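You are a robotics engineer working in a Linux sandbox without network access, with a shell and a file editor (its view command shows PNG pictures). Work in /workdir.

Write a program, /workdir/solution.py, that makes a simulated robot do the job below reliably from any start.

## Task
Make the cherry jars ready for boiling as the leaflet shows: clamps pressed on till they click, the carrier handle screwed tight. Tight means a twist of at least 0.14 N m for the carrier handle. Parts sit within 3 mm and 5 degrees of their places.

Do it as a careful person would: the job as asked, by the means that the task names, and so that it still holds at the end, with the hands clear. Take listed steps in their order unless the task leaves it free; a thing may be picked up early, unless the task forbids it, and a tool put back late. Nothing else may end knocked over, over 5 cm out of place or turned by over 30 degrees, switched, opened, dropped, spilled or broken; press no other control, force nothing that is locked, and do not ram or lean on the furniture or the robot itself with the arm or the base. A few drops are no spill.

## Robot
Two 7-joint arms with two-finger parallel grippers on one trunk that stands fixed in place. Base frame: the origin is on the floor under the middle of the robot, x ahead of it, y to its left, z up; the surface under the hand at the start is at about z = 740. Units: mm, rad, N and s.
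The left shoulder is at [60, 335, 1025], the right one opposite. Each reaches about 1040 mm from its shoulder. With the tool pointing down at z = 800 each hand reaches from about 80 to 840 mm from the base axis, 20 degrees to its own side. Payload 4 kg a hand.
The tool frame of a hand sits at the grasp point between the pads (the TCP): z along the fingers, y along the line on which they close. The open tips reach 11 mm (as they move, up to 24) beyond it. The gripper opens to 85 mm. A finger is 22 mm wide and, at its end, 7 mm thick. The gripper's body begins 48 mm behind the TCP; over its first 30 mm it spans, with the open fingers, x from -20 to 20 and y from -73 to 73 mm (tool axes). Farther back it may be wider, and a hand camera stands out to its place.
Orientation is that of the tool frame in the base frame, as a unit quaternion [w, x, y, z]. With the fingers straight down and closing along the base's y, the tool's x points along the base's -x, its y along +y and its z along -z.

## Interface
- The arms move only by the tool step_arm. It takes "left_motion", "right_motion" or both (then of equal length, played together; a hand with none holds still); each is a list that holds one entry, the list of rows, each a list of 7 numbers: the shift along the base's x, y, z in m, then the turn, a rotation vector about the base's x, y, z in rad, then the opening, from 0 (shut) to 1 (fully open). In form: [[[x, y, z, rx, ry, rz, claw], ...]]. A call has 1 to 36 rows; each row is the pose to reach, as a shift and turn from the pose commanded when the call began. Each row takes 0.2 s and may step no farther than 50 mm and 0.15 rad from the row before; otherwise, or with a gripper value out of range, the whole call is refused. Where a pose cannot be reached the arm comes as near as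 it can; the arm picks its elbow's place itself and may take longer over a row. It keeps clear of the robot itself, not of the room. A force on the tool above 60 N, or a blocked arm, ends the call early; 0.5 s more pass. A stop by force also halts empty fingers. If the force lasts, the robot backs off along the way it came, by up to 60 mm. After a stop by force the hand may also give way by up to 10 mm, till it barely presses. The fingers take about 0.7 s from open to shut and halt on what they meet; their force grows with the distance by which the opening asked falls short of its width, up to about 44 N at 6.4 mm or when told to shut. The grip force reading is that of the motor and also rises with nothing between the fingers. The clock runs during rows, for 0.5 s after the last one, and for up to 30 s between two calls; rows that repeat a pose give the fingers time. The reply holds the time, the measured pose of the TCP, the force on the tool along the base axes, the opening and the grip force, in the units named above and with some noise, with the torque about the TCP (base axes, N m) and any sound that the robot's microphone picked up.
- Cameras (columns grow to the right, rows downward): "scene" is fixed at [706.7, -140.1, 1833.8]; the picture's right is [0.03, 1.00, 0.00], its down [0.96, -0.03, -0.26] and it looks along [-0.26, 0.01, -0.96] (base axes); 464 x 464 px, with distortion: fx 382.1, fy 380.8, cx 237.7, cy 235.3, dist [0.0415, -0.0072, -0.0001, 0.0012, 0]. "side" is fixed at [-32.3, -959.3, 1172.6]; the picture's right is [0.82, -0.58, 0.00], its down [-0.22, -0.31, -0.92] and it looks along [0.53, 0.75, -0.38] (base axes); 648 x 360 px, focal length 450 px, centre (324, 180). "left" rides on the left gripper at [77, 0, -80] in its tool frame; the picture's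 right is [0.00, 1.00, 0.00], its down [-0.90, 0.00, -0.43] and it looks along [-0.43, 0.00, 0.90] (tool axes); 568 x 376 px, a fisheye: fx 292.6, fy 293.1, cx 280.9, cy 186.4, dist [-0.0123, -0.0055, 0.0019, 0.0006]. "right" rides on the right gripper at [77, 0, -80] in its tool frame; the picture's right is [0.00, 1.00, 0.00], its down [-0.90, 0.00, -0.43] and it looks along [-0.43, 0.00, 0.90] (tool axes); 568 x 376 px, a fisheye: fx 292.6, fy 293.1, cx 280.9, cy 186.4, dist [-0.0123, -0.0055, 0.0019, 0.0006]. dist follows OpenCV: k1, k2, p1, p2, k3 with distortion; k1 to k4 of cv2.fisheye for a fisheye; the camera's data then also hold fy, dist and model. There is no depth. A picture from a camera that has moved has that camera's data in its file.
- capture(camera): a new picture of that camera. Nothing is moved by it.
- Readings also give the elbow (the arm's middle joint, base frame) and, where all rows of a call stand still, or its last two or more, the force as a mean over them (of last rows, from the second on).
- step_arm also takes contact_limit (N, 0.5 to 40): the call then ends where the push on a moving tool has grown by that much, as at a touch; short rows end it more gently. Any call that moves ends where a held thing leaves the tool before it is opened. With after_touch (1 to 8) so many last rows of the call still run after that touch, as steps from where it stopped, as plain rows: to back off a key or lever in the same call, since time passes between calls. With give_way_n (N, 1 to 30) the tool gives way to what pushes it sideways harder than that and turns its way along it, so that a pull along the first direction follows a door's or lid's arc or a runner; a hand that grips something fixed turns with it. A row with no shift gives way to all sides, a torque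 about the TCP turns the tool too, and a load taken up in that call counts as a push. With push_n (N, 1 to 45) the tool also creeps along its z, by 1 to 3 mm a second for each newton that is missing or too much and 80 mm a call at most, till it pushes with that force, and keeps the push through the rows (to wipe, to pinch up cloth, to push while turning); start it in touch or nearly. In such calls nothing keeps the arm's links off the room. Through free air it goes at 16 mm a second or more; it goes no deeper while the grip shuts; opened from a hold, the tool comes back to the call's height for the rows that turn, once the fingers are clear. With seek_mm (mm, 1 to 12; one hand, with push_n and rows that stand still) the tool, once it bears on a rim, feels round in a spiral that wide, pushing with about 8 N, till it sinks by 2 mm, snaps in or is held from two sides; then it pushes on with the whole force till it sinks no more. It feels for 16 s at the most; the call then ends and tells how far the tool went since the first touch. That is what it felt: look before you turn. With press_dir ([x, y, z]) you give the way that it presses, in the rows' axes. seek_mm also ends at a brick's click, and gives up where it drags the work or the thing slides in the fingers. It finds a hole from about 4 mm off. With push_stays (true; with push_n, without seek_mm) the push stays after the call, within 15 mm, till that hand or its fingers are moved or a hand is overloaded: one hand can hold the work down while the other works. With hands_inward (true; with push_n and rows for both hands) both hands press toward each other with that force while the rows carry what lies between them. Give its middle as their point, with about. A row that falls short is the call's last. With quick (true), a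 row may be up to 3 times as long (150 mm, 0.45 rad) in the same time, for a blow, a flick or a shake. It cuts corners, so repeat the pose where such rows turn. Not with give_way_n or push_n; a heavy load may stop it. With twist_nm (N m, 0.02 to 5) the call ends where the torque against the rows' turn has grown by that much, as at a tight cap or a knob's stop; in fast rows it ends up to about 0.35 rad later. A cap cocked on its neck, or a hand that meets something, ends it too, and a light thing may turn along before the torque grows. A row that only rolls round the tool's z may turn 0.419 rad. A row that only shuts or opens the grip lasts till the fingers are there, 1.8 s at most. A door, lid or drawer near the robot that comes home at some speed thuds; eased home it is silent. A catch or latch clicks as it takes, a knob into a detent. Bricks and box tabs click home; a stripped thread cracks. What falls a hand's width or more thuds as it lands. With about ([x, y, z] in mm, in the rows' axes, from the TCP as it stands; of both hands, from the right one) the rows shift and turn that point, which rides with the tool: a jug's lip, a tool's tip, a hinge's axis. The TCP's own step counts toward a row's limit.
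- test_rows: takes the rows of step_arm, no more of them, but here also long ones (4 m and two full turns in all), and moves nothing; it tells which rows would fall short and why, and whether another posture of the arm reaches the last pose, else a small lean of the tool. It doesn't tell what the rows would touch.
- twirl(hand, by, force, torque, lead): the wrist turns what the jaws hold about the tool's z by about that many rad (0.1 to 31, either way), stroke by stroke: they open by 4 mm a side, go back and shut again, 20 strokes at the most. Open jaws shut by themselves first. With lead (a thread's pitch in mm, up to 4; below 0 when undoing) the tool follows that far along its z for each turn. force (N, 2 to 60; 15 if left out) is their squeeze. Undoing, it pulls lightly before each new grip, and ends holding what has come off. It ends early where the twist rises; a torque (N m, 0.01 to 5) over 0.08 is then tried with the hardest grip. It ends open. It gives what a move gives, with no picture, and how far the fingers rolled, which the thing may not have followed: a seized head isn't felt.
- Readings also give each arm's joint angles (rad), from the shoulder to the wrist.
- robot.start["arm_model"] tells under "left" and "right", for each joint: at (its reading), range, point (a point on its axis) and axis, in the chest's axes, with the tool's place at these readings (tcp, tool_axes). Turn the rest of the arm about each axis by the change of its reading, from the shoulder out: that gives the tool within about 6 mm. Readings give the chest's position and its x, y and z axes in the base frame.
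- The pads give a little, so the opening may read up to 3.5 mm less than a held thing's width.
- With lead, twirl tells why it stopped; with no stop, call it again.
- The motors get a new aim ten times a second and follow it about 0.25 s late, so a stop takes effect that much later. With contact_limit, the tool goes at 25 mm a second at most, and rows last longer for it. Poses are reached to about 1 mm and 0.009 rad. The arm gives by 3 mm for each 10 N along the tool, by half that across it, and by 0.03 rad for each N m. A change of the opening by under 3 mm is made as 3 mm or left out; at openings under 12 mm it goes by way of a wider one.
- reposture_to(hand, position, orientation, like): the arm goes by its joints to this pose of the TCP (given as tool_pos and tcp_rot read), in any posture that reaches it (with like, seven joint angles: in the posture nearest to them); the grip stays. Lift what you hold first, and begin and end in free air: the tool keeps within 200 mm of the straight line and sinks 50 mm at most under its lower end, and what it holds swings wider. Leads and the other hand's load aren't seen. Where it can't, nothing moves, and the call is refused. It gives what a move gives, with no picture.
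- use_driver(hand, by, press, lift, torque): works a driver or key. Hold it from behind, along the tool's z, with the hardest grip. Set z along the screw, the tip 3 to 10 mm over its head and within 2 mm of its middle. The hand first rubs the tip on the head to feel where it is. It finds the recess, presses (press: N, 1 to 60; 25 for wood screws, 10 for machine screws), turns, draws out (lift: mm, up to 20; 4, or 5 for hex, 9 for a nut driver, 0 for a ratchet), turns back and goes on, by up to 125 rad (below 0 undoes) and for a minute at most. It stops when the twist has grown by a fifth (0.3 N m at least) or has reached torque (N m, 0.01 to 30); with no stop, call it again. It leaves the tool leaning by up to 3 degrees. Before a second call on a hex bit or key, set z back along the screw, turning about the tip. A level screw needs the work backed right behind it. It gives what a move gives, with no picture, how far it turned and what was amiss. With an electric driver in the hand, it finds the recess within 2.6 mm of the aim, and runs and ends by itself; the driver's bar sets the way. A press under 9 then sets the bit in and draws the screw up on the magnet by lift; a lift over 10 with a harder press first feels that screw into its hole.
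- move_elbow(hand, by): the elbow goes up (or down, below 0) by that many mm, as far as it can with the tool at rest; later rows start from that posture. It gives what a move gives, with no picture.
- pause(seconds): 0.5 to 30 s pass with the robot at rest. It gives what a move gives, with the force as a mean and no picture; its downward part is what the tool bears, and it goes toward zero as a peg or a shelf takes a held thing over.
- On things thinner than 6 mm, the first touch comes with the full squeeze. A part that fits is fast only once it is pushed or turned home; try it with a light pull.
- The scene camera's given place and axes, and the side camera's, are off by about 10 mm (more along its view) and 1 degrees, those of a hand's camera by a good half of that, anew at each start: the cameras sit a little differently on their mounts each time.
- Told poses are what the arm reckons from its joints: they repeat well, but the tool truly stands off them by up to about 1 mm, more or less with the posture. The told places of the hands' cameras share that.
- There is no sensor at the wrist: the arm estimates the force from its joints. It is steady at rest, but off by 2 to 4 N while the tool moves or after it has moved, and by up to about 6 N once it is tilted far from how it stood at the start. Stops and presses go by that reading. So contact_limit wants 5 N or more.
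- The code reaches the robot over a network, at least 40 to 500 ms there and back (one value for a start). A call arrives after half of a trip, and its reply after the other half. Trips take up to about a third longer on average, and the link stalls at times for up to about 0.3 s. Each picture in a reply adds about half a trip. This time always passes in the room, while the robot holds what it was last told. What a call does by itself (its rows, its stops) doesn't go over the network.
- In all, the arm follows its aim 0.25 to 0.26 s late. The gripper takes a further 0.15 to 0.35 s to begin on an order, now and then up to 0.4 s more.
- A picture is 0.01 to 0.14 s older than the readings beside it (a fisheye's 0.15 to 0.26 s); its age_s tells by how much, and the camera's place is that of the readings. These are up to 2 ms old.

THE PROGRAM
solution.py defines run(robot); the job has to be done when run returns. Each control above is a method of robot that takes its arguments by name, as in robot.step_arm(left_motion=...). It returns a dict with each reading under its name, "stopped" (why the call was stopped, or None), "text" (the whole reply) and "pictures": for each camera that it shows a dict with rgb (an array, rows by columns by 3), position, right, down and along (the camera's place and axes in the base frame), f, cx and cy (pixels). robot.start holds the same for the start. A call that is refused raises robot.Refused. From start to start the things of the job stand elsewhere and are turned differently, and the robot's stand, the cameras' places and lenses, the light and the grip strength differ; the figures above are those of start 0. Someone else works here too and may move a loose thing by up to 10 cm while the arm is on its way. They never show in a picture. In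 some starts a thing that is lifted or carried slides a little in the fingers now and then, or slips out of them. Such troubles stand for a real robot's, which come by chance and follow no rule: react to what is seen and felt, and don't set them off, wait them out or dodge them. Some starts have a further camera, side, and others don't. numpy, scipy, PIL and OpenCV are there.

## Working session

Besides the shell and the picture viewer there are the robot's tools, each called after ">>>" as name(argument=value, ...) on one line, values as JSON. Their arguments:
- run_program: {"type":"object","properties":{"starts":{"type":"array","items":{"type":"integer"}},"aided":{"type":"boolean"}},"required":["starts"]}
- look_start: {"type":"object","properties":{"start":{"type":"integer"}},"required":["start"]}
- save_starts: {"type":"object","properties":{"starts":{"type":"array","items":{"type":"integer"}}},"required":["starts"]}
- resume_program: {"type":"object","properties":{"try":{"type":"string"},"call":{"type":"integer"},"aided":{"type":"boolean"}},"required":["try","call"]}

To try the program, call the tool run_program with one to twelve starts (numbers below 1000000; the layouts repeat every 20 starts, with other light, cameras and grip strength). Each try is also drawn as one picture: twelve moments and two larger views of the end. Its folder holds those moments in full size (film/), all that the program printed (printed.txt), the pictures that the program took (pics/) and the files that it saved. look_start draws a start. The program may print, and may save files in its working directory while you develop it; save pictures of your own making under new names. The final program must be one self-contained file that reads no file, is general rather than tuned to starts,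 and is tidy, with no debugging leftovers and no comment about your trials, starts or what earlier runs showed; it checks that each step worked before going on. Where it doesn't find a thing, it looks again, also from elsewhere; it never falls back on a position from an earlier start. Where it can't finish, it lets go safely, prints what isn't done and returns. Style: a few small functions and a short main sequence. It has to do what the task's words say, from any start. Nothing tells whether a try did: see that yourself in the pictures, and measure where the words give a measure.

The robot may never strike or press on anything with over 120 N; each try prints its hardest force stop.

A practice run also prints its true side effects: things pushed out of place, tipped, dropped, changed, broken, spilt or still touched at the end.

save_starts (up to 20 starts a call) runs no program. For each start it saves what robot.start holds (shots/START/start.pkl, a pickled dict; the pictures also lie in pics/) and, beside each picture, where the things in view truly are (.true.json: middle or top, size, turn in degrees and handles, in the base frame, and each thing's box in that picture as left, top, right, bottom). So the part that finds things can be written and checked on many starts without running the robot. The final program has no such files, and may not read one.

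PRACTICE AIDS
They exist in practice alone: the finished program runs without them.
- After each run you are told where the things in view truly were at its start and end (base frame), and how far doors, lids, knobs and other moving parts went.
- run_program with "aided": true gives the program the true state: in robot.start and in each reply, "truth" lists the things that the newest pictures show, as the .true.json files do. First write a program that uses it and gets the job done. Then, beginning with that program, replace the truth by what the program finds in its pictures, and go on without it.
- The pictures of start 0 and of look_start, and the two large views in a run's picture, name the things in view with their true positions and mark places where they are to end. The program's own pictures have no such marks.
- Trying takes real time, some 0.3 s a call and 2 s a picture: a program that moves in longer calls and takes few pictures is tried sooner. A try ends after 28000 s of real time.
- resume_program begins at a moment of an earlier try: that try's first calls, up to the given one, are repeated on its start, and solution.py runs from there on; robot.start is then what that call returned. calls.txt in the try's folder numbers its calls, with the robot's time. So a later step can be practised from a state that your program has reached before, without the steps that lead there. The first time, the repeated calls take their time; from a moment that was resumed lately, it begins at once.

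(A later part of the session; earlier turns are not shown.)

>>> run_program(starts=[0,1,2,3,4,5,6,7,8,9,10,11], aided=true)

```text
start 0: the program ran to its end; ended at 137 s after 63 calls; force stops 0; side effects: none; picture: runs/014_start0/film.png
truly, at the start (base frame, mm): jar carrier middle [454.0, -205.0, 754.0], turned 21.0 degrees; cherry jar middle [532.0, 22.0, 781.0], turned 64.0 degrees; rubber ring middle [310.0, -451.0, 763.0], turned -75.0 degrees; glass lid middle [590.0, 245.0, 745.0], turned -19.0 degrees; cherry jar middle [654.0, -105.0, 781.0], turned 173.0 degrees; rubber ring middle [333.0, -538.0, 763.0], turned -75.0 degrees; glass lid middle [631.0, 8.0, 745.0], turned -151.0 degrees; cherry jar middle [664.0, 116.0, 781.0], turned -96.0 degrees; rubber ring middle [356.0, -625.0, 763.0], turned -75.0 degrees; glass lid middle [395.0, 57.0, 745.0], turned -76.0 degrees; thermometer middle [569.0, -533.0, 798.0], turned -116.0 degrees; spring clamp middle [252.0, -136.0, 747.0], turned -115.0 degrees; spring clamp middle [319.0, 108.0, 747.0], turned -79.0 degrees; spring clamp middle [430.0, 187.0, 747.0], turned -78.0 degrees; carrier handle middle [706.0, -334.0, 754.0], turned 28.0 degrees; leaflet middle [840.0, -9.0, 873.0], turned -99.0 degrees
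truly, at the end (base frame, mm): jar carrier middle [454.0, -205.0, 754.0], turned 21.0 degrees; cherry jar middle [532.0, 22.0, 781.0], turned 64.0 degrees; rubber ring middle [310.0, -451.0, 763.0], turned -75.0 degrees; glass lid middle [590.0, 245.0, 745.0], turned -19.0 degrees; cherry jar middle [654.0, -105.0, 781.0], turned 173.0 degrees; rubber ring middle [333.0, -538.0, 763.0], turned -75.0 degrees; glass lid middle [631.0, 8.0, 745.0], turned -151.0 degrees; cherry jar middle [664.0, 116.0, 781.0], turned -96.0 degrees; rubber ring middle [356.0, -625.0, 763.0], turned -75.0 degrees; glass lid middle [395.0, 57.0, 745.0], turned -76.0 degrees; thermometer middle [569.0, -533.0, 798.0], turned -116.0 degrees; spring clamp middle [252.0, -136.0, 747.0], turned -115.0 degrees; spring clamp middle [319.0, 108.0, 747.0], turned -79.0 degrees; spring clamp middle [430.0, 187.0, 747.0], turned -78.0 degrees; carrier handle middle [706.0, -334.0, 754.0], turned 28.0 degrees; ring board middle [338.0, -537.0, 751.0], turned -75.0 degrees
 24 elbow [ 222.1 -473.  1385.9] post [421.  -0.  38. 242.] q [-8. 39. 70.] 250 48.4
rubber ring right [ 314. -543.  830.] aside 16 elbow [ 200.  -428.9 1409.1] post [349.  -0.  31. 234.] q [-6. 31. 62.] 242 51.9
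thermometer right [ 570. -533.  900.] aside -18 elbow [ 302.  -447.9 1348. ] post [578.  -0.  64. 281.] q [ 4. 64. 99.] 279 56.3
rubber ring right [ 291. -456.  836.] aside 22 elbow [ 230.1 -367.1 1407.9] post [343. -12.  43. 203.] q [ 6. 42. 31.] 211 60.5
carrier handle right [ 706. -334.  815.] aside -24 elbow [ 417. -358. 1246.] post [654.  -0.  67. 260.] q [ 7. 67. 77.] 257 65.5
spring clamp right [ 251. -136.  816.] aside -36 elbow [ 196.  -246.  1413.9] post [295.   0.  23. 214.] q [14. 23. 20.] 200 71.0
cherry jar right [ 655. -106.  880.] aside -31 elbow [ 386.  -242.9 1275.9] post [659.   0.  74. 239.] q [10. 74. 54.] 234 75.6
survey left [ 440.  190. 1030.] aside 5 elbow [ 152.9  317.8 1434.9] post [500. -10.  70. 100.] q [-10.  70.  80.] 100 83.2
survey left [ 590.  160. 1030.] aside 3 elbow [ 288.1  286.1 1375.8] post [627. -10.  81. 102.] q [-10.  81.  79.] 101 86.2
survey left [ 500.  -60. 1030.] aside 5 elbow [ 257.   188.1 1368. ] post [639.  -8.  79. 127.] q [-8. 78. 54.] 126 89.5
cal left [ 405. -222.  941.] aside 27 elbow [ 263.    57.  1272.2] post [694.   0.  87.  78.] q [10. 86. 98.] 82 93.7
cal left [ 454. -128.  995.] aside -74 elbow [ 199.    58.  1315.1] post [668.  -0.  86. 319.] q [ -27.   88. -125.] 305 103.7
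cal left [ 487. -193. 1005.] aside -1 elbow [ 260.1   43.1 1257.9] post [723.  10.  99. 254.] q [  5.  97. -72.] 252 109.9
glass lid left [631.   8. 815.] aside -19 elbow [ 367.   137.  1239.1] post [664.  -0.  69. 289.] q [  -9.   69. -104.] 284 114.3
cherry jar left [532.  22. 880.] aside -24 elbow [ 286.   156.  1334.1] post [588.  -0.  62. 293.] q [  -8.   62. -107.] 287 117.4
glass lid left [395.  57. 815.] aside -19 elbow [ 232.9  167.2 1371.9] post [445.  -0.  38. 299.] q [  -8.   38. -112.] 292 120.8
spring clamp left [320. 108. 815.] aside -16 elbow [ 195.1  196.  1400. ] post [357.  -0.  29. 301.] q [  -8.   28. -112.] 292 124.4
cherry jar left [664. 116. 880.] aside -23 elbow [ 372.  198. 1275.] post [662.  -0.  74. 279.] q [-10.  74. -94.] 274 128.9
spring clamp left [430. 188. 815.] aside -25 elbow [ 255.9  230.8 1383.9] post [410.  -0.  34. 281.] q [-10.  34. -91.] 271 132.7
glass lid left [590. 245. 815.] aside -31 elbow [ 346.1  255.8 1324. ] post [546.  -0.  50. 269.] q [-11.  51. -80.] 260 136.6

start 1: the program ran to its end; ended at 133 s after 64 calls; force stops 0; side effects: none; picture: runs/014_start1/film.png
truly, at the start (base frame, mm): jar carrier middle [468.0, -177.0, 754.0], turned 80.0 degrees; cherry jar middle [574.0, 240.0, 781.0], turned 124.0 degrees; rubber ring middle [340.0, -405.0, 763.0], turned -99.0 degrees; glass lid middle [408.0, 65.0, 745.0], turned -76.0 degrees; cherry jar middle [387.0, 203.0, 781.0], turned 89.0 degrees; rubber ring middle [327.0, -494.0, 763.0], turned -99.0 degrees; glass lid middle [500.0, 76.0, 745.0], turned 159.0 degrees; cherry jar middle [598.0, 45.0, 781.0], turned -71.0 degrees; rubber ring middle [313.0, -583.0, 763.0], turned -99.0 degrees; glass lid middle [474.0, 207.0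, 745.0], turned -22.0 degrees; thermometer middle [589.0, -424.0, 798.0], turned -118.0 degrees; spring clamp middle [269.0, -20.0, 747.0], turned 16.0 degrees; spring clamp middle [333.0, 327.0, 747.0], turned -127.0 degrees; spring clamp middle [258.0, 232.0, 747.0], turned -119.0 degrees; carrier handle middle [503.0, -593.0, 753.0], turned 71.0 degrees; leaflet middle [788.0, 136.0, 873.0], turned -100.0 degrees
truly, at the end (base frame, mm): jar carrier middle [468.0, -177.0, 754.0], turned 80.0 degrees; cherry jar middle [574.0, 240.0, 781.0], turned 124.0 degrees; rubber ring middle [340.0, -405.0, 763.0], turned -99.0 degrees; glass lid middle [408.0, 65.0, 745.0], turned -76.0 degrees; cherry jar middle [387.0, 203.0, 781.0], turned 89.0 degrees; rubber ring middle [327.0, -494.0, 763.0], turned -99.0 degrees; glass lid middle [500.0, 76.0, 745.0], turned 159.0 degrees; cherry jar middle [598.0, 45.0, 781.0], turned -71.0 degrees; rubber ring middle [313.0, -583.0, 763.0], turned -99.0 degrees; glass lid middle [474.0, 207.0, 745.0], turned -22.0 degrees; thermometer middle [589.0, -424.0, 798.0], turned -118.0 degrees; spring clamp middle [269.0, -20.0, 747.0], turned 16.0 degrees; spring clamp middle [333.0, 327.0, 747.0], turned -127.0 degrees; spring clamp middle [258.0, 232.0, 747.0], turned -119.0 degrees; carrier handle middle [503.0, -593.0, 753.0], turned 71.0 degrees; ring board middle [332.0, -495.0, 751.0], turned -99.0 degrees
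 aside 93 elbow [ 352.  -398.1 1320. ] post [522.   0.  47. 100.] q [-28.  52. -56.] 124 44.5
rubber ring right [ 294. -580.  830.] aside -17 elbow [ 167.9 -471.9 1406. ] post [359.  -0.  32. 217.] q [ 4. 32. 34.] 214 51.8
rubber ring right [ 307. -490.  830.] aside -20 elbow [ 174.  -429.9 1417.1] post [315.  -0.  28. 203.] q [ 6. 28. 18.] 198 55.2
thermometer right [ 589. -424.  900.] aside 10 elbow [ 317.1 -369.1 1356. ] post [568.   0.  62. 109.] q [ -4.  63. -67.] 113 59.6
rubber ring right [ 320. -402.  830.] aside -23 elbow [ 183.9 -390.1 1422. ] post [293.  -0.  26. 185.] q [ 8. 26. -2.] 178 64.1
spring clamp right [270. -20. 815.] aside -77 elbow [ 242.1 -199.9 1381. ] post [392.   0.  33. 114.] q [ 24.  35. -89.] 91 68.9
survey left [ 440.  190. 1030.] aside 22 elbow [ 155.9  334.1 1434. ] post [499. -10.  69. 100.] q [-7. 69. 77.] 103 78.9
survey left [ 590.  161. 1030.] aside 31 elbow [ 294.9  313.  1373.9] post [626. -10.  81. 101.] q [-2. 80. 74.] 106 81.6
survey left [ 500.  -60. 1030.] aside 34 elbow [ 275.1  211.  1366. ] post [638.  -8.  78. 127.] q [ 1. 78. 48.] 132 84.8
cal left [ 419. -194.  941.] aside 54 elbow [ 289.9   90.1 1283. ] post [678.   0.  83.  76.] q [19. 84. 95.] 85 88.8
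cal left [ 482. -100.  995.] aside -48 elbow [ 232.    88.2 1323. ] post [668.  -0.  86. 306.] q [ -18.   87. -116.] 296 97.2
cal left [ 500. -166. 1005.] aside -23 elbow [ 243.    51.9 1282. ] post [709.  10.  93. 253.] q [ -5.  92. -67.] 247 101.0
cherry jar left [598.  45. 880.] aside -62 elbow [ 313.1  128.1 1294.2] post [633.   0.  69. 289.] q [-21.  71. -95.] 275 104.8
glass lid left [408.  65. 814.] aside -64 elbow [ 215.   132.9 1363.1] post [451.   0.  39. 298.] q [-21.  41. -98.] 278 108.2
glass lid left [501.  76. 815.] aside -67 elbow [ 269.9  133.1 1331. ] post [521.   0.  47. 291.] q [-21.  49. -92.] 272 111.6
cherry jar left [386. 203. 880.] aside -52 elbow [ 172.1  233.1 1418.8] post [389.   0.  43. 282.] q [-14.  43. -86.] 266 115.2
glass lid left [474. 207. 815.] aside -69 elbow [ 271.   196.9 1363.8] post [445.   0.  38. 278.] q [-22.  41. -76.] 256 118.1
spring clamp left [257. 232. 815.] aside -27 elbow [ 221.   262.1 1408.1] post [297. -16.  34. 202.] q [-23.  36. -11.] 191 122.8
cherry jar left [574. 240. 880.] aside -82 elbow [ 304.1  206.9 1344.8] post [549.  -0.  58. 271.] q [-23.  61. -72.] 252 126.9
spring clamp left [333. 327. 815.] aside -46 elbow [ 216.   284.  1412.9] post [291.  -0.  22. 262.] q [-22.  24. -57.] 237 132.0

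start 2: the program ran to its end; ended at 115 s after 65 calls; force stops 0; side effects: none; picture: runs/014_start2/film.png
truly, at the start (base frame, mm): jar carrier middle [468.0, -148.0, 754.0], turned -91.0 degrees; cherry jar middle [636.0, -187.0, 781.0], turned -111.0 degrees; rubber ring middle [366.0, -351.0, 763.0], turned -97.0 degrees; glass lid middle [305.0, -125.0, 745.0], turned -54.0 degrees; cherry jar middle [413.0, 25.0, 781.0], turned 104.0 degrees; rubber ring middle [354.0, -441.0, 763.0], turned -97.0 degrees; glass lid middle [568.0, 176.0, 745.0], turned 5.0 degrees; cherry jar middle [521.0, 60.0, 781.0], turned 84.0 degrees; rubber ring middle [343.0, -530.0, 763.0], turned -97.0 degrees; glass lid middle [305.0, 166.0, 745.0], turned 166.0 degrees; thermometer middle [578.0, -531.0, 798.0], turned -98.0 degrees; spring clamp middle [654.0, -32.0, 747.0], turned 169.0 degrees; spring clamp middle [407.0, 171.0, 747.0], turned 18.0 degrees; spring clamp middle [406.0, 348.0, 747.0], turned -52.0 degrees; carrier handle middle [534.0, -538.0, 754.0], turned -86.0 degrees; ring board middle [360.0, -441.0, 751.0], turned -97.0 degrees
truly, at the end (base frame, mm): jar carrier middle [468.0, -148.0, 754.0], turned -91.0 degrees; cherry jar middle [636.0, -187.0, 781.0], turned -111.0 degrees; rubber ring middle [366.0, -351.0, 763.0], turned -97.0 degrees; glass lid middle [305.0, -125.0, 745.0], turned -54.0 degrees; cherry jar middle [413.0, 25.0, 781.0], turned 104.0 degrees; rubber ring middle [354.0, -441.0, 763.0], turned -97.0 degrees; glass lid middle [568.0, 176.0, 745.0], turned 5.0 degrees; cherry jar middle [521.0, 60.0, 781.0], turned 84.0 degrees; rubber ring middle [343.0, -530.0, 763.0], turned -97.0 degrees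; glass lid middle [305.0, 166.0, 745.0], turned 166.0 degrees; thermometer middle [577.0, -529.0, 798.0], turned -98.0 degrees; spring clamp middle [654.0, -32.0, 747.0], turned 169.0 degrees; spring clamp middle [407.0, 171.0, 747.0], turned 18.0 degrees; spring clamp middle [406.0, 348.0, 747.0], turned -52.0 degrees; carrier handle middle [534.0, -538.0, 754.0], turned -86.0 degrees; ring board middle [360.0, -441.0, 751.0], turned -97.0 degrees
ide 92 elbow [ 360.1 -363.  1318. ] post [526.  -0.  48.  93.] q [-28.  53. -64.] 116 40.0
thermometer right [ 578. -531.  900.] aside 26 elbow [ 323.1 -406.9 1343.9] post [585.  -0.  64.  91.] q [ -8.  65. -83.] 97 43.9
rubber ring right [ 323. -527.  830.] aside -28 elbow [ 177.1 -455.  1409. ] post [345.   0.  30. 209.] q [ 8. 30. 22.] 202 48.5
rubber ring right [ 334. -438.  830.] aside -31 elbow [ 187.  -415.9 1417.2] post [314.   0.  27. 194.] q [10. 28.  4.] 184 51.4
rubber ring right [ 346. -348.  830.] aside -43 elbow [ 202.1 -385.1 1417. ] post [309.   0.  27. 176.] q [ 15.  28. -19.] 161 54.2
cherry jar right [ 636. -187.  880.] aside 1 elbow [ 356.9 -257.8 1314.1] post [617.   0.  67.  86.] q [ -2.  67. -93.] 87 58.1
glass lid right [ 305. -125.  815.] aside -9 elbow [ 203.8 -224.  1405.9] post [337.   0.  27.  60.] q [   1.   27. -121.] 59 61.7
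spring clamp right [654. -32. 815.] aside -3 elbow [ 392.  -170.1 1229.1] post [674.   0.  71.  73.] q [  -1.   71. -106.] 74 65.8
survey left [ 441.  190. 1030.] aside 28 elbow [ 158.   340.2 1434. ] post [500. -10.  69. 100.] q [-5. 69. 76.] 104 74.5
survey left [ 590.  160. 1030.] aside 40 elbow [ 297.   321.1 1371.8] post [626. -10.  80. 101.] q [ 0. 80. 72.] 108 76.8
survey left [ 500.  -60. 1030.] aside 41 elbow [ 280.1  216.  1364.9] post [638.  -8.  78. 127.] q [ 3. 77. 47.] 133 79.4
cal left [ 419. -165.  941.] aside 67 elbow [ 297.   120.1 1301.2] post [656.  -0.  79.  74.] q [21. 80. 94.] 86 82.9
cal left [468. -70. 995.] aside -57 elbow [ 210.1  105.9 1348. ] post [638.  -0.  81. 315.] q [ -18.   82. -123.] 303 91.7
cal left [ 541. -121.  995.] aside -12 elbow [ 306.9   84.1 1260. ] post [720.  -0.  99. 243.] q [-11.  98. -60.] 240 95.2
cherry jar left [412.  24. 880.] aside -31 elbow [ 207.   163.9 1382. ] post [498.  -0.  52. 241.] q [ -9.  52. -52.] 232 98.0
cherry jar left [521.  60. 881.] aside -33 elbow [ 273.8  169.1 1349.8] post [562.  -0.  60. 231.] q [-10.  60. -42.] 222 100.0
glass lid left [304. 166. 814.] aside -23 elbow [ 186.9  220.  1410.9] post [314.   0.  25. 235.] q [-11.  25. -41.] 221 103.1
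spring clamp left [407. 171. 816.] aside -33 elbow [ 239.8  213.9 1386.9] post [397.  -0.  33. 225.] q [-13.  34. -32.] 212 106.0
glass lid left [568. 176. 815.] aside -83 elbow [ 318.   166.8 1315.1] post [541.  -0.  50. 277.] q [-26.  53. -76.] 256 109.8
spring clamp left [406. 348. 815.] aside -57 elbow [ 257.1  286.  1393.8] post [360.  -0.  29. 258.] q [-21.  31. -55.] 235 114.4

start 3: the program ran to its end; ended at 108 s after 62 calls; force stops 0; side effects: none; picture: runs/014_start3/film.png
truly, at the start (base frame, mm): jar carrier middle [500.0, -285.0, 754.0], turned 86.0 degrees; cherry jar middle [576.0, -86.0, 781.0], turned 102.0 degrees; rubber ring middle [383.0, -488.0, 763.0], turned -94.0 degrees; glass lid middle [271.0, -45.0, 745.0], turned -30.0 degrees; cherry jar middle [500.0, 27.0, 781.0], turned 105.0 degrees; rubber ring middle [377.0, -578.0, 763.0], turned -94.0 degrees; glass lid middle [447.0, -93.0, 745.0], turned -122.0 degrees; cherry jar middle [525.0, 153.0, 781.0], turned 174.0 degrees; rubber ring middle [372.0, -668.0, 763.0], turned -94.0 degrees; glass lid middle [344.0, 162.0, 745.0], turned 1.0 degrees; thermometer middle [528.0, -600.0, 798.0], turned -71.0 degrees; spring clamp middle [281.0, -304.0, 747.0], turned 172.0 degrees; spring clamp middle [387.0, 55.0, 747.0], turned -47.0 degrees; spring clamp middle [340.0, -135.0, 747.0], turned -176.0 degrees; carrier handle middle [598.0, -435.0, 754.0], turned -118.0 degrees; holder block middle [515.0, -562.0, 757.0], turned -71.0 degrees
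truly, at the end (base frame, mm): jar carrier middle [500.0, -285.0, 754.0], turned 86.0 degrees; cherry jar middle [576.0, -86.0, 781.0], turned 102.0 degrees; rubber ring middle [383.0, -488.0, 763.0], turned -94.0 degrees; glass lid middle [271.0, -45.0, 745.0], turned -30.0 degrees; cherry jar middle [500.0, 27.0, 781.0], turned 105.0 degrees; rubber ring middle [377.0, -578.0, 763.0], turned -94.0 degrees; glass lid middle [447.0, -93.0, 745.0], turned -122.0 degrees; cherry jar middle [525.0, 153.0, 781.0], turned 174.0 degrees; rubber ring middle [372.0, -668.0, 763.0], turned -94.0 degrees; glass lid middle [344.0, 162.0, 745.0], turned 1.0 degrees; thermometer middle [528.0, -600.0, 798.0], turned -71.0 degrees; spring clamp middle [281.0, -304.0, 747.0], turned 172.0 degrees; spring clamp middle [387.0, 55.0, 747.0], turned -47.0 degrees; spring clamp middle [340.0, -135.0, 747.0], turned -176.0 degrees; carrier handle middle [598.0, -435.0, 754.0], turned -118.0 degrees; ring board middle [383.0, -578.0, 751.0], turned -94.0 degrees
-666.  830.] aside 8 elbow [ 220.  -503.1 1372.9] post [457.  -0.  42. 224.] q [-4. 42. 49.] 229 39.4
thermometer right [ 529. -600.  900.] aside 5 elbow [ 289.1 -457.9 1354.1] post [570.  -0.  63. 209.] q [-2. 63. 32.] 212 42.0
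rubber ring right [ 357. -576.  830.] aside 6 elbow [ 217.9 -454.9 1393.9] post [399.  -0.  36. 215.] q [-3. 36. 39.] 219 44.6
rubber ring right [ 363. -486.  830.] aside 1 elbow [ 216.  -410.9 1406.9] post [357.  -0.  31. 202.] q [-1. 32. 25.] 205 47.2
carrier handle right [ 597. -435.  815.] aside 45 elbow [ 364. -347. 1315.] post [555.   0.  51. 111.] q [-15.  53. -57.] 123 51.5
spring clamp right [ 281. -304.  816.] aside 3 elbow [ 232.1 -343.9 1409. ] post [298.  15.  34. 158.] q [-17.  34. -19.] 161 55.3
spring clamp right [ 340. -135.  816.] aside -13 elbow [ 224.  -234.1 1400. ] post [358.   0.  29. 105.] q [  3.  29. -78.] 102 58.3
glass lid right [447. -93. 815.] aside -15 elbow [ 281.9 -215.  1363. ] post [467.   0.  41. 108.] q [  3.  41. -74.] 106 60.9
cherry jar right [576. -86. 880.] aside 12 elbow [ 318.1 -197.8 1330. ] post [597.   0.  64.  74.] q [  -5.   64. -102.] 78 63.8
glass lid right [271. -45. 815.] aside -2 elbow [ 179.8 -174.  1397.1] post [372.   0.  30.  56.] q [  -1.   30. -122.] 58 67.0
survey left [ 440.  190. 1030.] aside 18 elbow [ 155.   330.9 1435.2] post [500. -10.  69. 100.] q [-7. 69. 78.] 102 75.2
survey left [ 590.  160. 1030.] aside 26 elbow [ 292.9  308.2 1373.8] post [627. -10.  81. 101.] q [-3. 80. 75.] 105 77.2
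survey left [ 500.  -60. 1030.] aside 30 elbow [ 271.9  208.1 1367. ] post [638.  -8.  78. 127.] q [-0. 77. 49.] 131 79.6
cal left [ 388. -265.  911.] aside 51 elbow [ 225.    48.  1290.1] post [649.  19.  64.  66.] q [ 36.  67. 105.] 75 83.6
cal left [ 479. -167.  978.] aside -22 elbow [ 244.   101.1 1326. ] post [660.  -6.  74. 326.] q [ -15.   74. -141.] 321 93.2
cal left [ 446. -275. 1001.] aside -18 elbow [ 160.8   34.  1307.2] post [674.  27.  69. 245.] q [ 18.  67. -60.] 240 97.6
cherry jar left [500.  27. 880.] aside 6 elbow [ 283.1  187.1 1352.1] post [562.  -0.  59. 205.] q [  0.  59. -25.] 205 100.5
spring clamp left [387.  55. 815.] aside 9 elbow [ 247.  187. 1373.] post [443.  -0.  38. 210.] q [  1.  38. -31.] 211 102.7
cherry jar left [525. 153. 880.] aside 4 elbow [ 286.9  251.1 1369.9] post [526.  -0.  55. 191.] q [  0.  55. -11.] 191 105.3
glass lid left [344. 162. 815.] aside 9 elbow [ 223.9  245.8 1403.1] post [347.  -0.  28. 201.] q [  2.  28. -22.] 202 107.9

start 4: the program ran to its end; ended at 108 s after 62 calls; force stops 0; side effects: none; picture: runs/014_start4/film.png
truly, at the start (base frame, mm): jar carrier middle [490.0, -220.0, 754.0], turned -90.0 degrees; cherry jar middle [564.0, 7.0, 781.0], turned -102.0 degrees; rubber ring middle [355.0, -447.0, 763.0], turned -101.0 degrees; glass lid middle [540.0, 121.0, 745.0], turned 170.0 degrees; cherry jar middle [352.0, 0.0, 781.0], turned -9.0 degrees; rubber ring middle [339.0, -536.0, 763.0], turned -101.0 degrees; glass lid middle [382.0, 229.0, 745.0], turned 62.0 degrees; cherry jar middle [663.0, -32.0, 781.0], turned -170.0 degrees; rubber ring middle [322.0, -624.0, 763.0], turned -101.0 degrees; glass lid middle [348.0, 121.0, 745.0], turned 26.0 degrees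; thermometer middle [548.0, -507.0, 798.0], turned -92.0 degrees; spring clamp middle [276.0, -203.0, 747.0], turned 122.0 degrees; spring clamp middle [477.0, -42.0, 747.0], turned -83.0 degrees; spring clamp middle [568.0, 238.0, 747.0], turned -22.0 degrees; carrier handle middle [719.0, -419.0, 753.0], turned -10.0 degrees; holder block middle [549.0, -467.0, 757.0], turned -92.0 degrees
truly, at the end (base frame, mm): jar carrier middle [490.0, -220.0, 754.0], turned -90.0 degrees; cherry jar middle [564.0, 7.0, 781.0], turned -102.0 degrees; rubber ring middle [355.0, -447.0, 763.0], turned -101.0 degrees; glass lid middle [540.0, 121.0, 745.0], turned 170.0 degrees; cherry jar middle [352.0, 0.0, 781.0], turned -9.0 degrees; rubber ring middle [339.0, -536.0, 763.0], turned -101.0 degrees; glass lid middle [416.0, 304.0, 745.0], turned 61.0 degrees; cherry jar middle [663.0, -32.0, 781.0], turned -170.0 degrees; rubber ring middle [322.0, -624.0, 763.0], turned -101.0 degrees; glass lid middle [348.0, 121.0, 745.0], turned 26.0 degrees; thermometer middle [548.0, -507.0, 798.0], turned -92.0 degrees; spring clamp middle [276.0, -203.0, 747.0], turned 122.0 degrees; spring clamp middle [477.0, -42.0, 747.0], turned -83.0 degrees; spring clamp middle [568.0, 238.0, 747.0], turned -22.0 degrees; carrier handle middle [719.0, -419.0, 753.0], turned -10.0 degrees; ring board middle [344.0, -537.0, 751.0], turned -101.0 degrees
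ring right [ 303. -620.  830.] aside -4 elbow [ 182.1 -485.1 1397. ] post [392.   0.  35. 218.] q [ 0. 35. 39.] 219 36.5
rubber ring right [ 320. -532.  830.] aside -9 elbow [ 187. -442. 1410.] post [346.   0.  30. 206.] q [ 1. 31. 25.] 205 39.2
thermometer right [ 548. -507.  900.] aside -16 elbow [ 285.9 -432.1 1365. ] post [550.   0.  60. 189.] q [ 3. 60.  8.] 188 42.1
rubber ring right [ 335. -443.  830.] aside -12 elbow [ 192.9 -401.  1417.1] post [317.   1.  28. 191.] q [ 3. 28.  9.] 189 45.0
carrier handle right [ 719. -419.  815.] aside 17 elbow [ 427.  -365.1 1227.1] post [672.   0.  71. 107.] q [ -8.  71. -68.] 112 49.2
spring clamp right [ 276. -203.  815.] aside -33 elbow [ 238. -318. 1406.] post [302.  24.  32. 146.] q [-15.  30. -43.] 137 53.7
spring clamp right [477. -42. 815.] aside -24 elbow [ 304.1 -193.  1338.8] post [519.   0.  47. 105.] q [  6.  47. -79.] 101 57.2
cherry jar right [663. -33. 880.] aside 5 elbow [ 383.  -168.1 1240. ] post [694.   0.  81.  74.] q [  -4.   81. -104.] 76 60.3
survey left [ 440.  190. 1030.] aside 34 elbow [ 159.9  346.  1432.9] post [499. -10.  69. 100.] q [-4. 69. 75.] 105 68.5
survey left [ 590.  160. 1029.] aside 47 elbow [ 299.9  328.3 1370.1] post [626. -10.  80. 101.] q [ 2. 80. 71.] 109 70.5
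survey left [ 500.  -60. 1030.] aside 48 elbow [ 285.1  221.  1363. ] post [638.  -8.  78. 126.] q [ 5. 78. 46.] 134 73.0
cal left [ 406. -234.  930.] aside 58 elbow [ 265.1   57.1 1271.1] post [681.  10.  79.  75.] q [31. 81. 96.] 84 76.5
cal left [ 490. -101.  978.] aside -10 elbow [ 254.2  149.2 1351.1] post [630.  -8.  71. 309.] q [ -12.   71. -126.] 306 85.5
cal left [ 480. -220. 1007.] aside 1 elbow [ 220.1   54.  1299. ] post [694.  18.  81. 242.] q [ 16.  80. -61.] 241 89.4
cherry jar left [352.   0. 880.] aside 22 elbow [ 212.1  193.9 1393. ] post [473.   0.  50. 229.] q [  5.  49. -53.] 233 92.1
cherry jar left [565.   7. 880.] aside 64 elbow [ 359.   217.7 1299. ] post [624.  -0.  68. 133.] q [19. 69. 36.] 144 95.6
glass lid left [540. 121. 815.] aside 73 elbow [ 355.9  283.  1320.9] post [535.  -0.  49. 124.] q [21. 51. 41.] 139 97.9
glass lid left [347. 121. 815.] aside 56 elbow [ 254.9  260.  1391.1] post [372.  -0.  31. 136.] q [18. 32. 27.] 153 102.1
glass lid left [382. 228. 815.] aside 45 elbow [ 254.1  318.1 1397.8] post [354.  -0.  29. 118.] q [15. 29. 48.] 132 104.8
spring clamp left [568. 238. 815.] aside 52 elbow [ 350.1  332.9 1329.9] post [527.  -0.  48. 110.] q [14. 49. 59.] 121 107.8

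start 5: the program ran to its end; ended at 123 s after 61 calls; force stops 0; side effects: none; picture: runs/014_start5/film.png
truly, at the start (base frame, mm): jar carrier middle [490.0, -220.0, 754.0], turned -90.0 degrees; cherry jar middle [504.0, -40.0, 781.0], turned 117.0 degrees; rubber ring middle [402.0, -437.0, 763.0], turned -109.0 degrees; glass lid middle [324.0, -288.0, 745.0], turned 179.0 degrees; cherry jar middle [608.0, 256.0, 781.0], turned -83.0 degrees; rubber ring middle [373.0, -522.0, 763.0], turned -109.0 degrees; glass lid middle [319.0, -118.0, 745.0], turned 10.0 degrees; cherry jar middle [635.0, -27.0, 781.0], turned -103.0 degrees; rubber ring middle [344.0, -607.0, 763.0], turned -109.0 degrees; glass lid middle [352.0, 31.0, 745.0], turned -151.0 degrees; thermometer middle [570.0, -490.0, 798.0], turned -116.0 degrees; spring clamp middle [354.0, 130.0, 747.0], turned 108.0 degrees; spring clamp middle [563.0, 137.0, 747.0], turned 111.0 degrees; spring clamp middle [464.0, 242.0, 747.0], turned 152.0 degrees; carrier handle middle [652.0, -172.0, 754.0], turned -131.0 degrees; holder block middle [588.0, -454.0, 757.0], turned -116.0 degrees
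truly, at the end (base frame, mm): jar carrier middle [490.0, -220.0, 754.0], turned -90.0 degrees; cherry jar middle [504.0, -40.0, 781.0], turned 117.0 degrees; rubber ring middle [402.0, -437.0, 763.0], turned -109.0 degrees; glass lid middle [324.0, -288.0, 745.0], turned 179.0 degrees; cherry jar middle [608.0, 256.0, 781.0], turned -83.0 degrees; rubber ring middle [373.0, -522.0, 763.0], turned -109.0 degrees; glass lid middle [319.0, -118.0, 745.0], turned 10.0 degrees; cherry jar middle [635.0, -27.0, 781.0], turned -103.0 degrees; rubber ring middle [344.0, -607.0, 763.0], turned -109.0 degrees; glass lid middle [352.0, 31.0, 745.0], turned -151.0 degrees; thermometer middle [570.0, -490.0, 798.0], turned -116.0 degrees; spring clamp middle [354.0, 130.0, 747.0], turned 108.0 degrees; spring clamp middle [563.0, 137.0, 747.0], turned 111.0 degrees; spring clamp middle [464.0, 242.0, 747.0], turned 152.0 degrees; carrier handle middle [652.0, -172.0, 754.0], turned -131.0 degrees; ring board middle [378.0, -524.0, 751.0], turned -109.0 degrees
] aside 31 elbow [ 218.9 -450.9 1395.1] post [392.   0.  35. 206.] q [-11.  36.  38.] 218 43.2
rubber ring right [ 354. -516.  830.] aside 23 elbow [ 224.  -408.  1405.1] post [364.  -0.  32. 192.] q [-9. 33. 23.] 203 46.4
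thermometer right [ 570. -490.  900.] aside 61 elbow [ 326.3 -352.  1350. ] post [565.   0.  62. 117.] q [-17.  64. -49.] 131 50.4
rubber ring right [ 382. -430.  830.] aside 18 elbow [ 230.9 -367.1 1407. ] post [356.   0.  31. 178.] q [-8. 32.  6.] 186 54.3
glass lid right [ 324. -288.  815.] aside 5 elbow [ 259.1 -317.9 1395.1] post [352.   9.  41. 164.] q [-11.  41. -13.] 167 57.7
carrier handle right [ 652. -172.  815.] aside 46 elbow [ 375.  -200.2 1270.9] post [622.  -0.  61.  85.] q [-16.  63. -84.] 96 62.1
glass lid right [ 319. -118.  815.] aside 36 elbow [ 183.1 -184.9 1400.1] post [353.  -0.  29.  60.] q [ -15.   29. -104.] 76 66.5
cherry jar right [505. -40. 880.] aside 49 elbow [ 256. -146. 1349.] post [559.  -0.  59.  66.] q [ -14.   60. -102.] 78 69.6
cherry jar right [636. -27. 880.] aside 37 elbow [ 349.9 -137.1 1259.9] post [674.  -0.  77.  72.] q [ -16.   77. -100.] 80 72.2
survey left [ 440.  190. 1030.] aside 14 elbow [ 155.   327.1 1435.1] post [499. -11.  69. 100.] q [-8. 69. 79.] 101 81.1
survey left [ 590.  160. 1030.] aside 20 elbow [ 291.1  302.8 1375.1] post [626. -10.  80. 101.] q [-5. 80. 76.] 104 83.6
survey left [ 500.  -61. 1030.] aside 20 elbow [ 266.1  200.9 1368. ] post [637.  -8.  78. 127.] q [-3. 77. 51.] 129 86.7
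cal left [ 407. -235.  929.] aside 37 elbow [ 248.    48.  1275.1] post [682.  10.  80.  74.] q [ 23.  80. 100.] 80 90.7
cal left [ 490. -100.  978.] aside -36 elbow [ 238.9  128.8 1349.1] post [630.  -8.  71. 309.] q [ -20.   73. -121.] 301 100.3
cal left [ 479. -220. 1007.] aside -16 elbow [ 205.    45.1 1298. ] post [694.  17.  81. 242.] q [  8.  79. -58.] 238 104.7
glass lid left [352.  31. 815.] aside -10 elbow [ 214.2  159.  1377. ] post [434.   0.  37. 226.] q [ -5.  37. -41.] 221 108.5
spring clamp left [354. 130. 814.] aside -10 elbow [ 219.2  210.9 1396.1] post [373.   0.  31. 215.] q [ -5.  30. -29.] 209 111.7
spring clamp left [563. 138. 814.] aside 27 elbow [ 348.1  251.1 1321. ] post [550.   0.  51. 121.] q [ 7. 51. 54.] 126 116.5
spring clamp left [464. 242. 815.] aside 25 elbow [ 288.9  307.9 1376.9] post [427.   0.  36. 113.] q [ 7. 37. 61.] 119 119.9
cherry jar left [608. 256. 880.] aside 22 elbow [ 340.   316.9 1338.8] post [579.   0.  62. 108.] q [ 5. 62. 69.] 111 122.9

start 6: the program ran to its end; ended at 132 s after 63 calls; force stops 0; side effects: none; picture: runs/014_start6/film.png
truly, at the start (base frame, mm): jar carrier middle [540.0, -220.0, 754.0], turned -90.0 degrees; cherry jar middle [736.0, -338.0, 781.0], turned 137.0 degrees; rubber ring middle [464.0, -428.0, 763.0], turned -89.0 degrees; glass lid middle [471.0, 195.0, 745.0], turned 75.0 degrees; cherry jar middle [540.0, -48.0, 781.0], turned 156.0 degrees; rubber ring middle [466.0, -518.0, 763.0], turned -89.0 degrees; glass lid middle [385.0, -38.0, 745.0], turned 168.0 degrees; cherry jar middle [623.0, 141.0, 781.0], turned -137.0 degrees; rubber ring middle [468.0, -608.0, 763.0], turned -89.0 degrees; glass lid middle [412.0, 60.0, 745.0], turned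 162.0 degrees; thermometer middle [601.0, -536.0, 798.0], turned -91.0 degrees; spring clamp middle [362.0, -191.0, 747.0], turned 30.0 degrees; spring clamp middle [373.0, 178.0, 747.0], turned 156.0 degrees; spring clamp middle [684.0, 279.0, 747.0], turned 24.0 degrees; carrier handle middle [689.0, -480.0, 753.0], turned 0.0 degrees; leaflet middle [821.0, -48.0, 873.0], turned -91.0 degrees
truly, at the end (base frame, mm): jar carrier middle [540.0, -220.0, 754.0], turned -90.0 degrees; cherry jar middle [736.0, -338.0, 781.0], turned 137.0 degrees; rubber ring middle [464.0, -428.0, 763.0], turned -89.0 degrees; glass lid middle [471.0, 195.0, 745.0], turned 75.0 degrees; cherry jar middle [540.0, -48.0, 781.0], turned 156.0 degrees; rubber ring middle [466.0, -518.0, 763.0], turned -89.0 degrees; glass lid middle [385.0, -38.0, 745.0], turned 168.0 degrees; cherry jar middle [623.0, 141.0, 781.0], turned -137.0 degrees; rubber ring middle [468.0, -608.0, 763.0], turned -89.0 degrees; glass lid middle [412.0, 60.0, 745.0], turned 162.0 degrees; thermometer middle [601.0, -536.0, 798.0], turned -91.0 degrees; spring clamp middle [362.0, -191.0, 747.0], turned 30.0 degrees; spring clamp middle [373.0, 178.0, 747.0], turned 156.0 degrees; spring clamp middle [684.0, 279.0, 747.0], turned 24.0 degrees; carrier handle middle [689.0, -480.0, 753.0], turned 0.0 degrees; ring board middle [471.0, -518.0, 751.0], turned -89.0 degrees
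ht [ 448. -609.  829.] aside -7 elbow [ 262.1 -486.  1359.1] post [490.  -0.  46. 216.] q [ 1. 46. 36.] 216 47.2
thermometer right [ 601. -536.  899.] aside -55 elbow [ 312.  -487.  1323.1] post [605.  -0.  67. 280.] q [15. 68. 91.] 271 51.6
rubber ring right [ 446. -518.  830.] aside -7 elbow [ 259.  -437.9 1380. ] post [442.   0.  40. 207.] q [ 1. 40. 26.] 206 56.0
carrier handle right [ 689. -480.  815.] aside -51 elbow [ 396.2 -464.9 1239.2] post [653.   0.  67. 273.] q [18. 68. 84.] 264 60.9
rubber ring right [ 444. -429.  830.] aside -11 elbow [ 258.1 -395.  1389.9] post [413.  -0.  37. 195.] q [ 2. 37. 13.] 193 65.7
cherry jar right [ 736. -338.  880.] aside -38 elbow [ 425.1 -375.  1229.1] post [695.   0.  81. 260.] q [16. 82. 74.] 254 70.3
spring clamp right [ 362. -191.  815.] aside -60 elbow [ 256.  -307.1 1396. ] post [350.  -0.  28. 234.] q [20. 30. 35.] 215 74.6
cherry jar right [540. -48. 880.] aside -67 elbow [ 340.1 -245.9 1327.2] post [585.  -0.  62. 229.] q [18. 64. 37.] 217 78.0
glass lid right [385. -38. 814.] aside -69 elbow [ 288.  -220.  1361.1] post [452.   0.  39. 218.] q [20. 41. 19.] 199 81.0
survey left [ 440.  190. 1030.] aside 24 elbow [ 157.2  337.  1434.1] post [499. -10.  69. 100.] q [-6. 69. 77.] 103 88.0
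survey left [ 590.  160. 1030.] aside 35 elbow [ 295.   317.  1372.8] post [626. -10.  80. 101.] q [-1. 80. 74.] 106 90.7
survey left [ 500.  -60. 1030.] aside 37 elbow [ 277.1  213.  1366. ] post [637.  -8.  78. 127.] q [ 2. 77. 48.] 132 93.7
cal left [ 456. -220.  928.] aside 51 elbow [ 283.    69.  1268.1] post [684.   9.  78.  60.] q [ 29.  79. 112.] 68 98.1
cal left [ 540. -100.  978.] aside -11 elbow [ 289.2  139.  1321.8] post [665.  -8.  77. 307.] q [ -13.   77. -124.] 304 108.0
cal left [ 484. -220. 1001.] aside -17 elbow [ 179.1   52.1 1318.1] post [663.  29.  70. 251.] q [ 21.  68. -67.] 247 112.7
glass lid left [412.  60. 814.] aside 9 elbow [ 260.1  190.1 1366.9] post [457.  -0.  40. 218.] q [  1.  39. -38.] 218 116.5
cherry jar left [623. 141. 880.] aside 52 elbow [ 369.   283.  1307.1] post [618.   0.  67. 119.] q [15. 68. 52.] 128 120.9
spring clamp left [373. 178. 815.] aside 52 elbow [ 259.   292.8 1393.9] post [365.   0.  30. 127.] q [17. 31. 36.] 144 124.5
glass lid left [471. 195. 815.] aside 57 elbow [ 306.   311.2 1366.3] post [445.   0.  38. 119.] q [17. 40. 46.] 134 127.8
spring clamp left [684. 279. 815.] aside 50 elbow [ 409.   353.1 1258.2] post [635.   0.  64. 105.] q [16. 65. 66.] 114 131.6

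start 7: the program ran to its end; ended at 110 s after 63 calls; force stops 0; side effects: none; picture: runs/014_start7/film.png
truly, at the start (base frame, mm): jar carrier middle [488.0, -300.0, 754.0], turned 98.0 degrees; cherry jar middle [698.0, -315.0, 781.0], turned -176.0 degrees; rubber ring middle [502.0, -519.0, 763.0], turned -81.0 degrees; glass lid middle [558.0, 242.0, 745.0], turned 31.0 degrees; cherry jar middle [348.0, 172.0, 781.0], turned -16.0 degrees; rubber ring middle [516.0, -608.0, 763.0], turned -81.0 degrees; glass lid middle [329.0, -1.0, 745.0], turned -65.0 degrees; cherry jar middle [450.0, -5.0, 781.0], turned -5.0 degrees; rubber ring middle [529.0, -697.0, 763.0], turned -81.0 degrees; glass lid middle [549.0, -26.0, 745.0], turned -93.0 degrees; thermometer middle [667.0, -540.0, 798.0], turned -92.0 degrees; spring clamp middle [323.0, -267.0, 747.0], turned 86.0 degrees; spring clamp middle [591.0, 147.0, 747.0], turned 100.0 degrees; spring clamp middle [331.0, -98.0, 747.0], turned -119.0 degrees; carrier handle middle [323.0, -517.0, 753.0], turned -136.0 degrees; leaflet middle [773.0, 127.0, 873.0], turned -94.0 degrees
truly, at the end (base frame, mm): jar carrier middle [488.0, -300.0, 754.0], turned 98.0 degrees; cherry jar middle [698.0, -315.0, 781.0], turned -176.0 degrees; rubber ring middle [502.0, -519.0, 763.0], turned -81.0 degrees; glass lid middle [558.0, 242.0, 745.0], turned 31.0 degrees; cherry jar middle [348.0, 172.0, 781.0], turned -16.0 degrees; rubber ring middle [516.0, -608.0, 763.0], turned -81.0 degrees; glass lid middle [329.0, -1.0, 745.0], turned -65.0 degrees; cherry jar middle [450.0, -5.0, 781.0], turned -5.0 degrees; rubber ring middle [529.0, -697.0, 763.0], turned -81.0 degrees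; glass lid middle [549.0, -26.0, 745.0], turned -93.0 degrees; thermometer middle [667.0, -540.0, 798.0], turned -92.0 degrees; spring clamp middle [323.0, -267.0, 747.0], turned 86.0 degrees; spring clamp middle [591.0, 147.0, 747.0], turned 100.0 degrees; spring clamp middle [331.0, -98.0, 747.0], turned -119.0 degrees; carrier handle middle [323.0, -517.0, 753.0], turned -136.0 degrees; leaflet middle [773.0, 127.0, 873.0], turned -94.0 degrees
.  830.] aside -16 elbow [ 290.9 -544.1 1304. ] post [590.   0.  58. 228.] q [ 4. 58. 46.] 226 39.7
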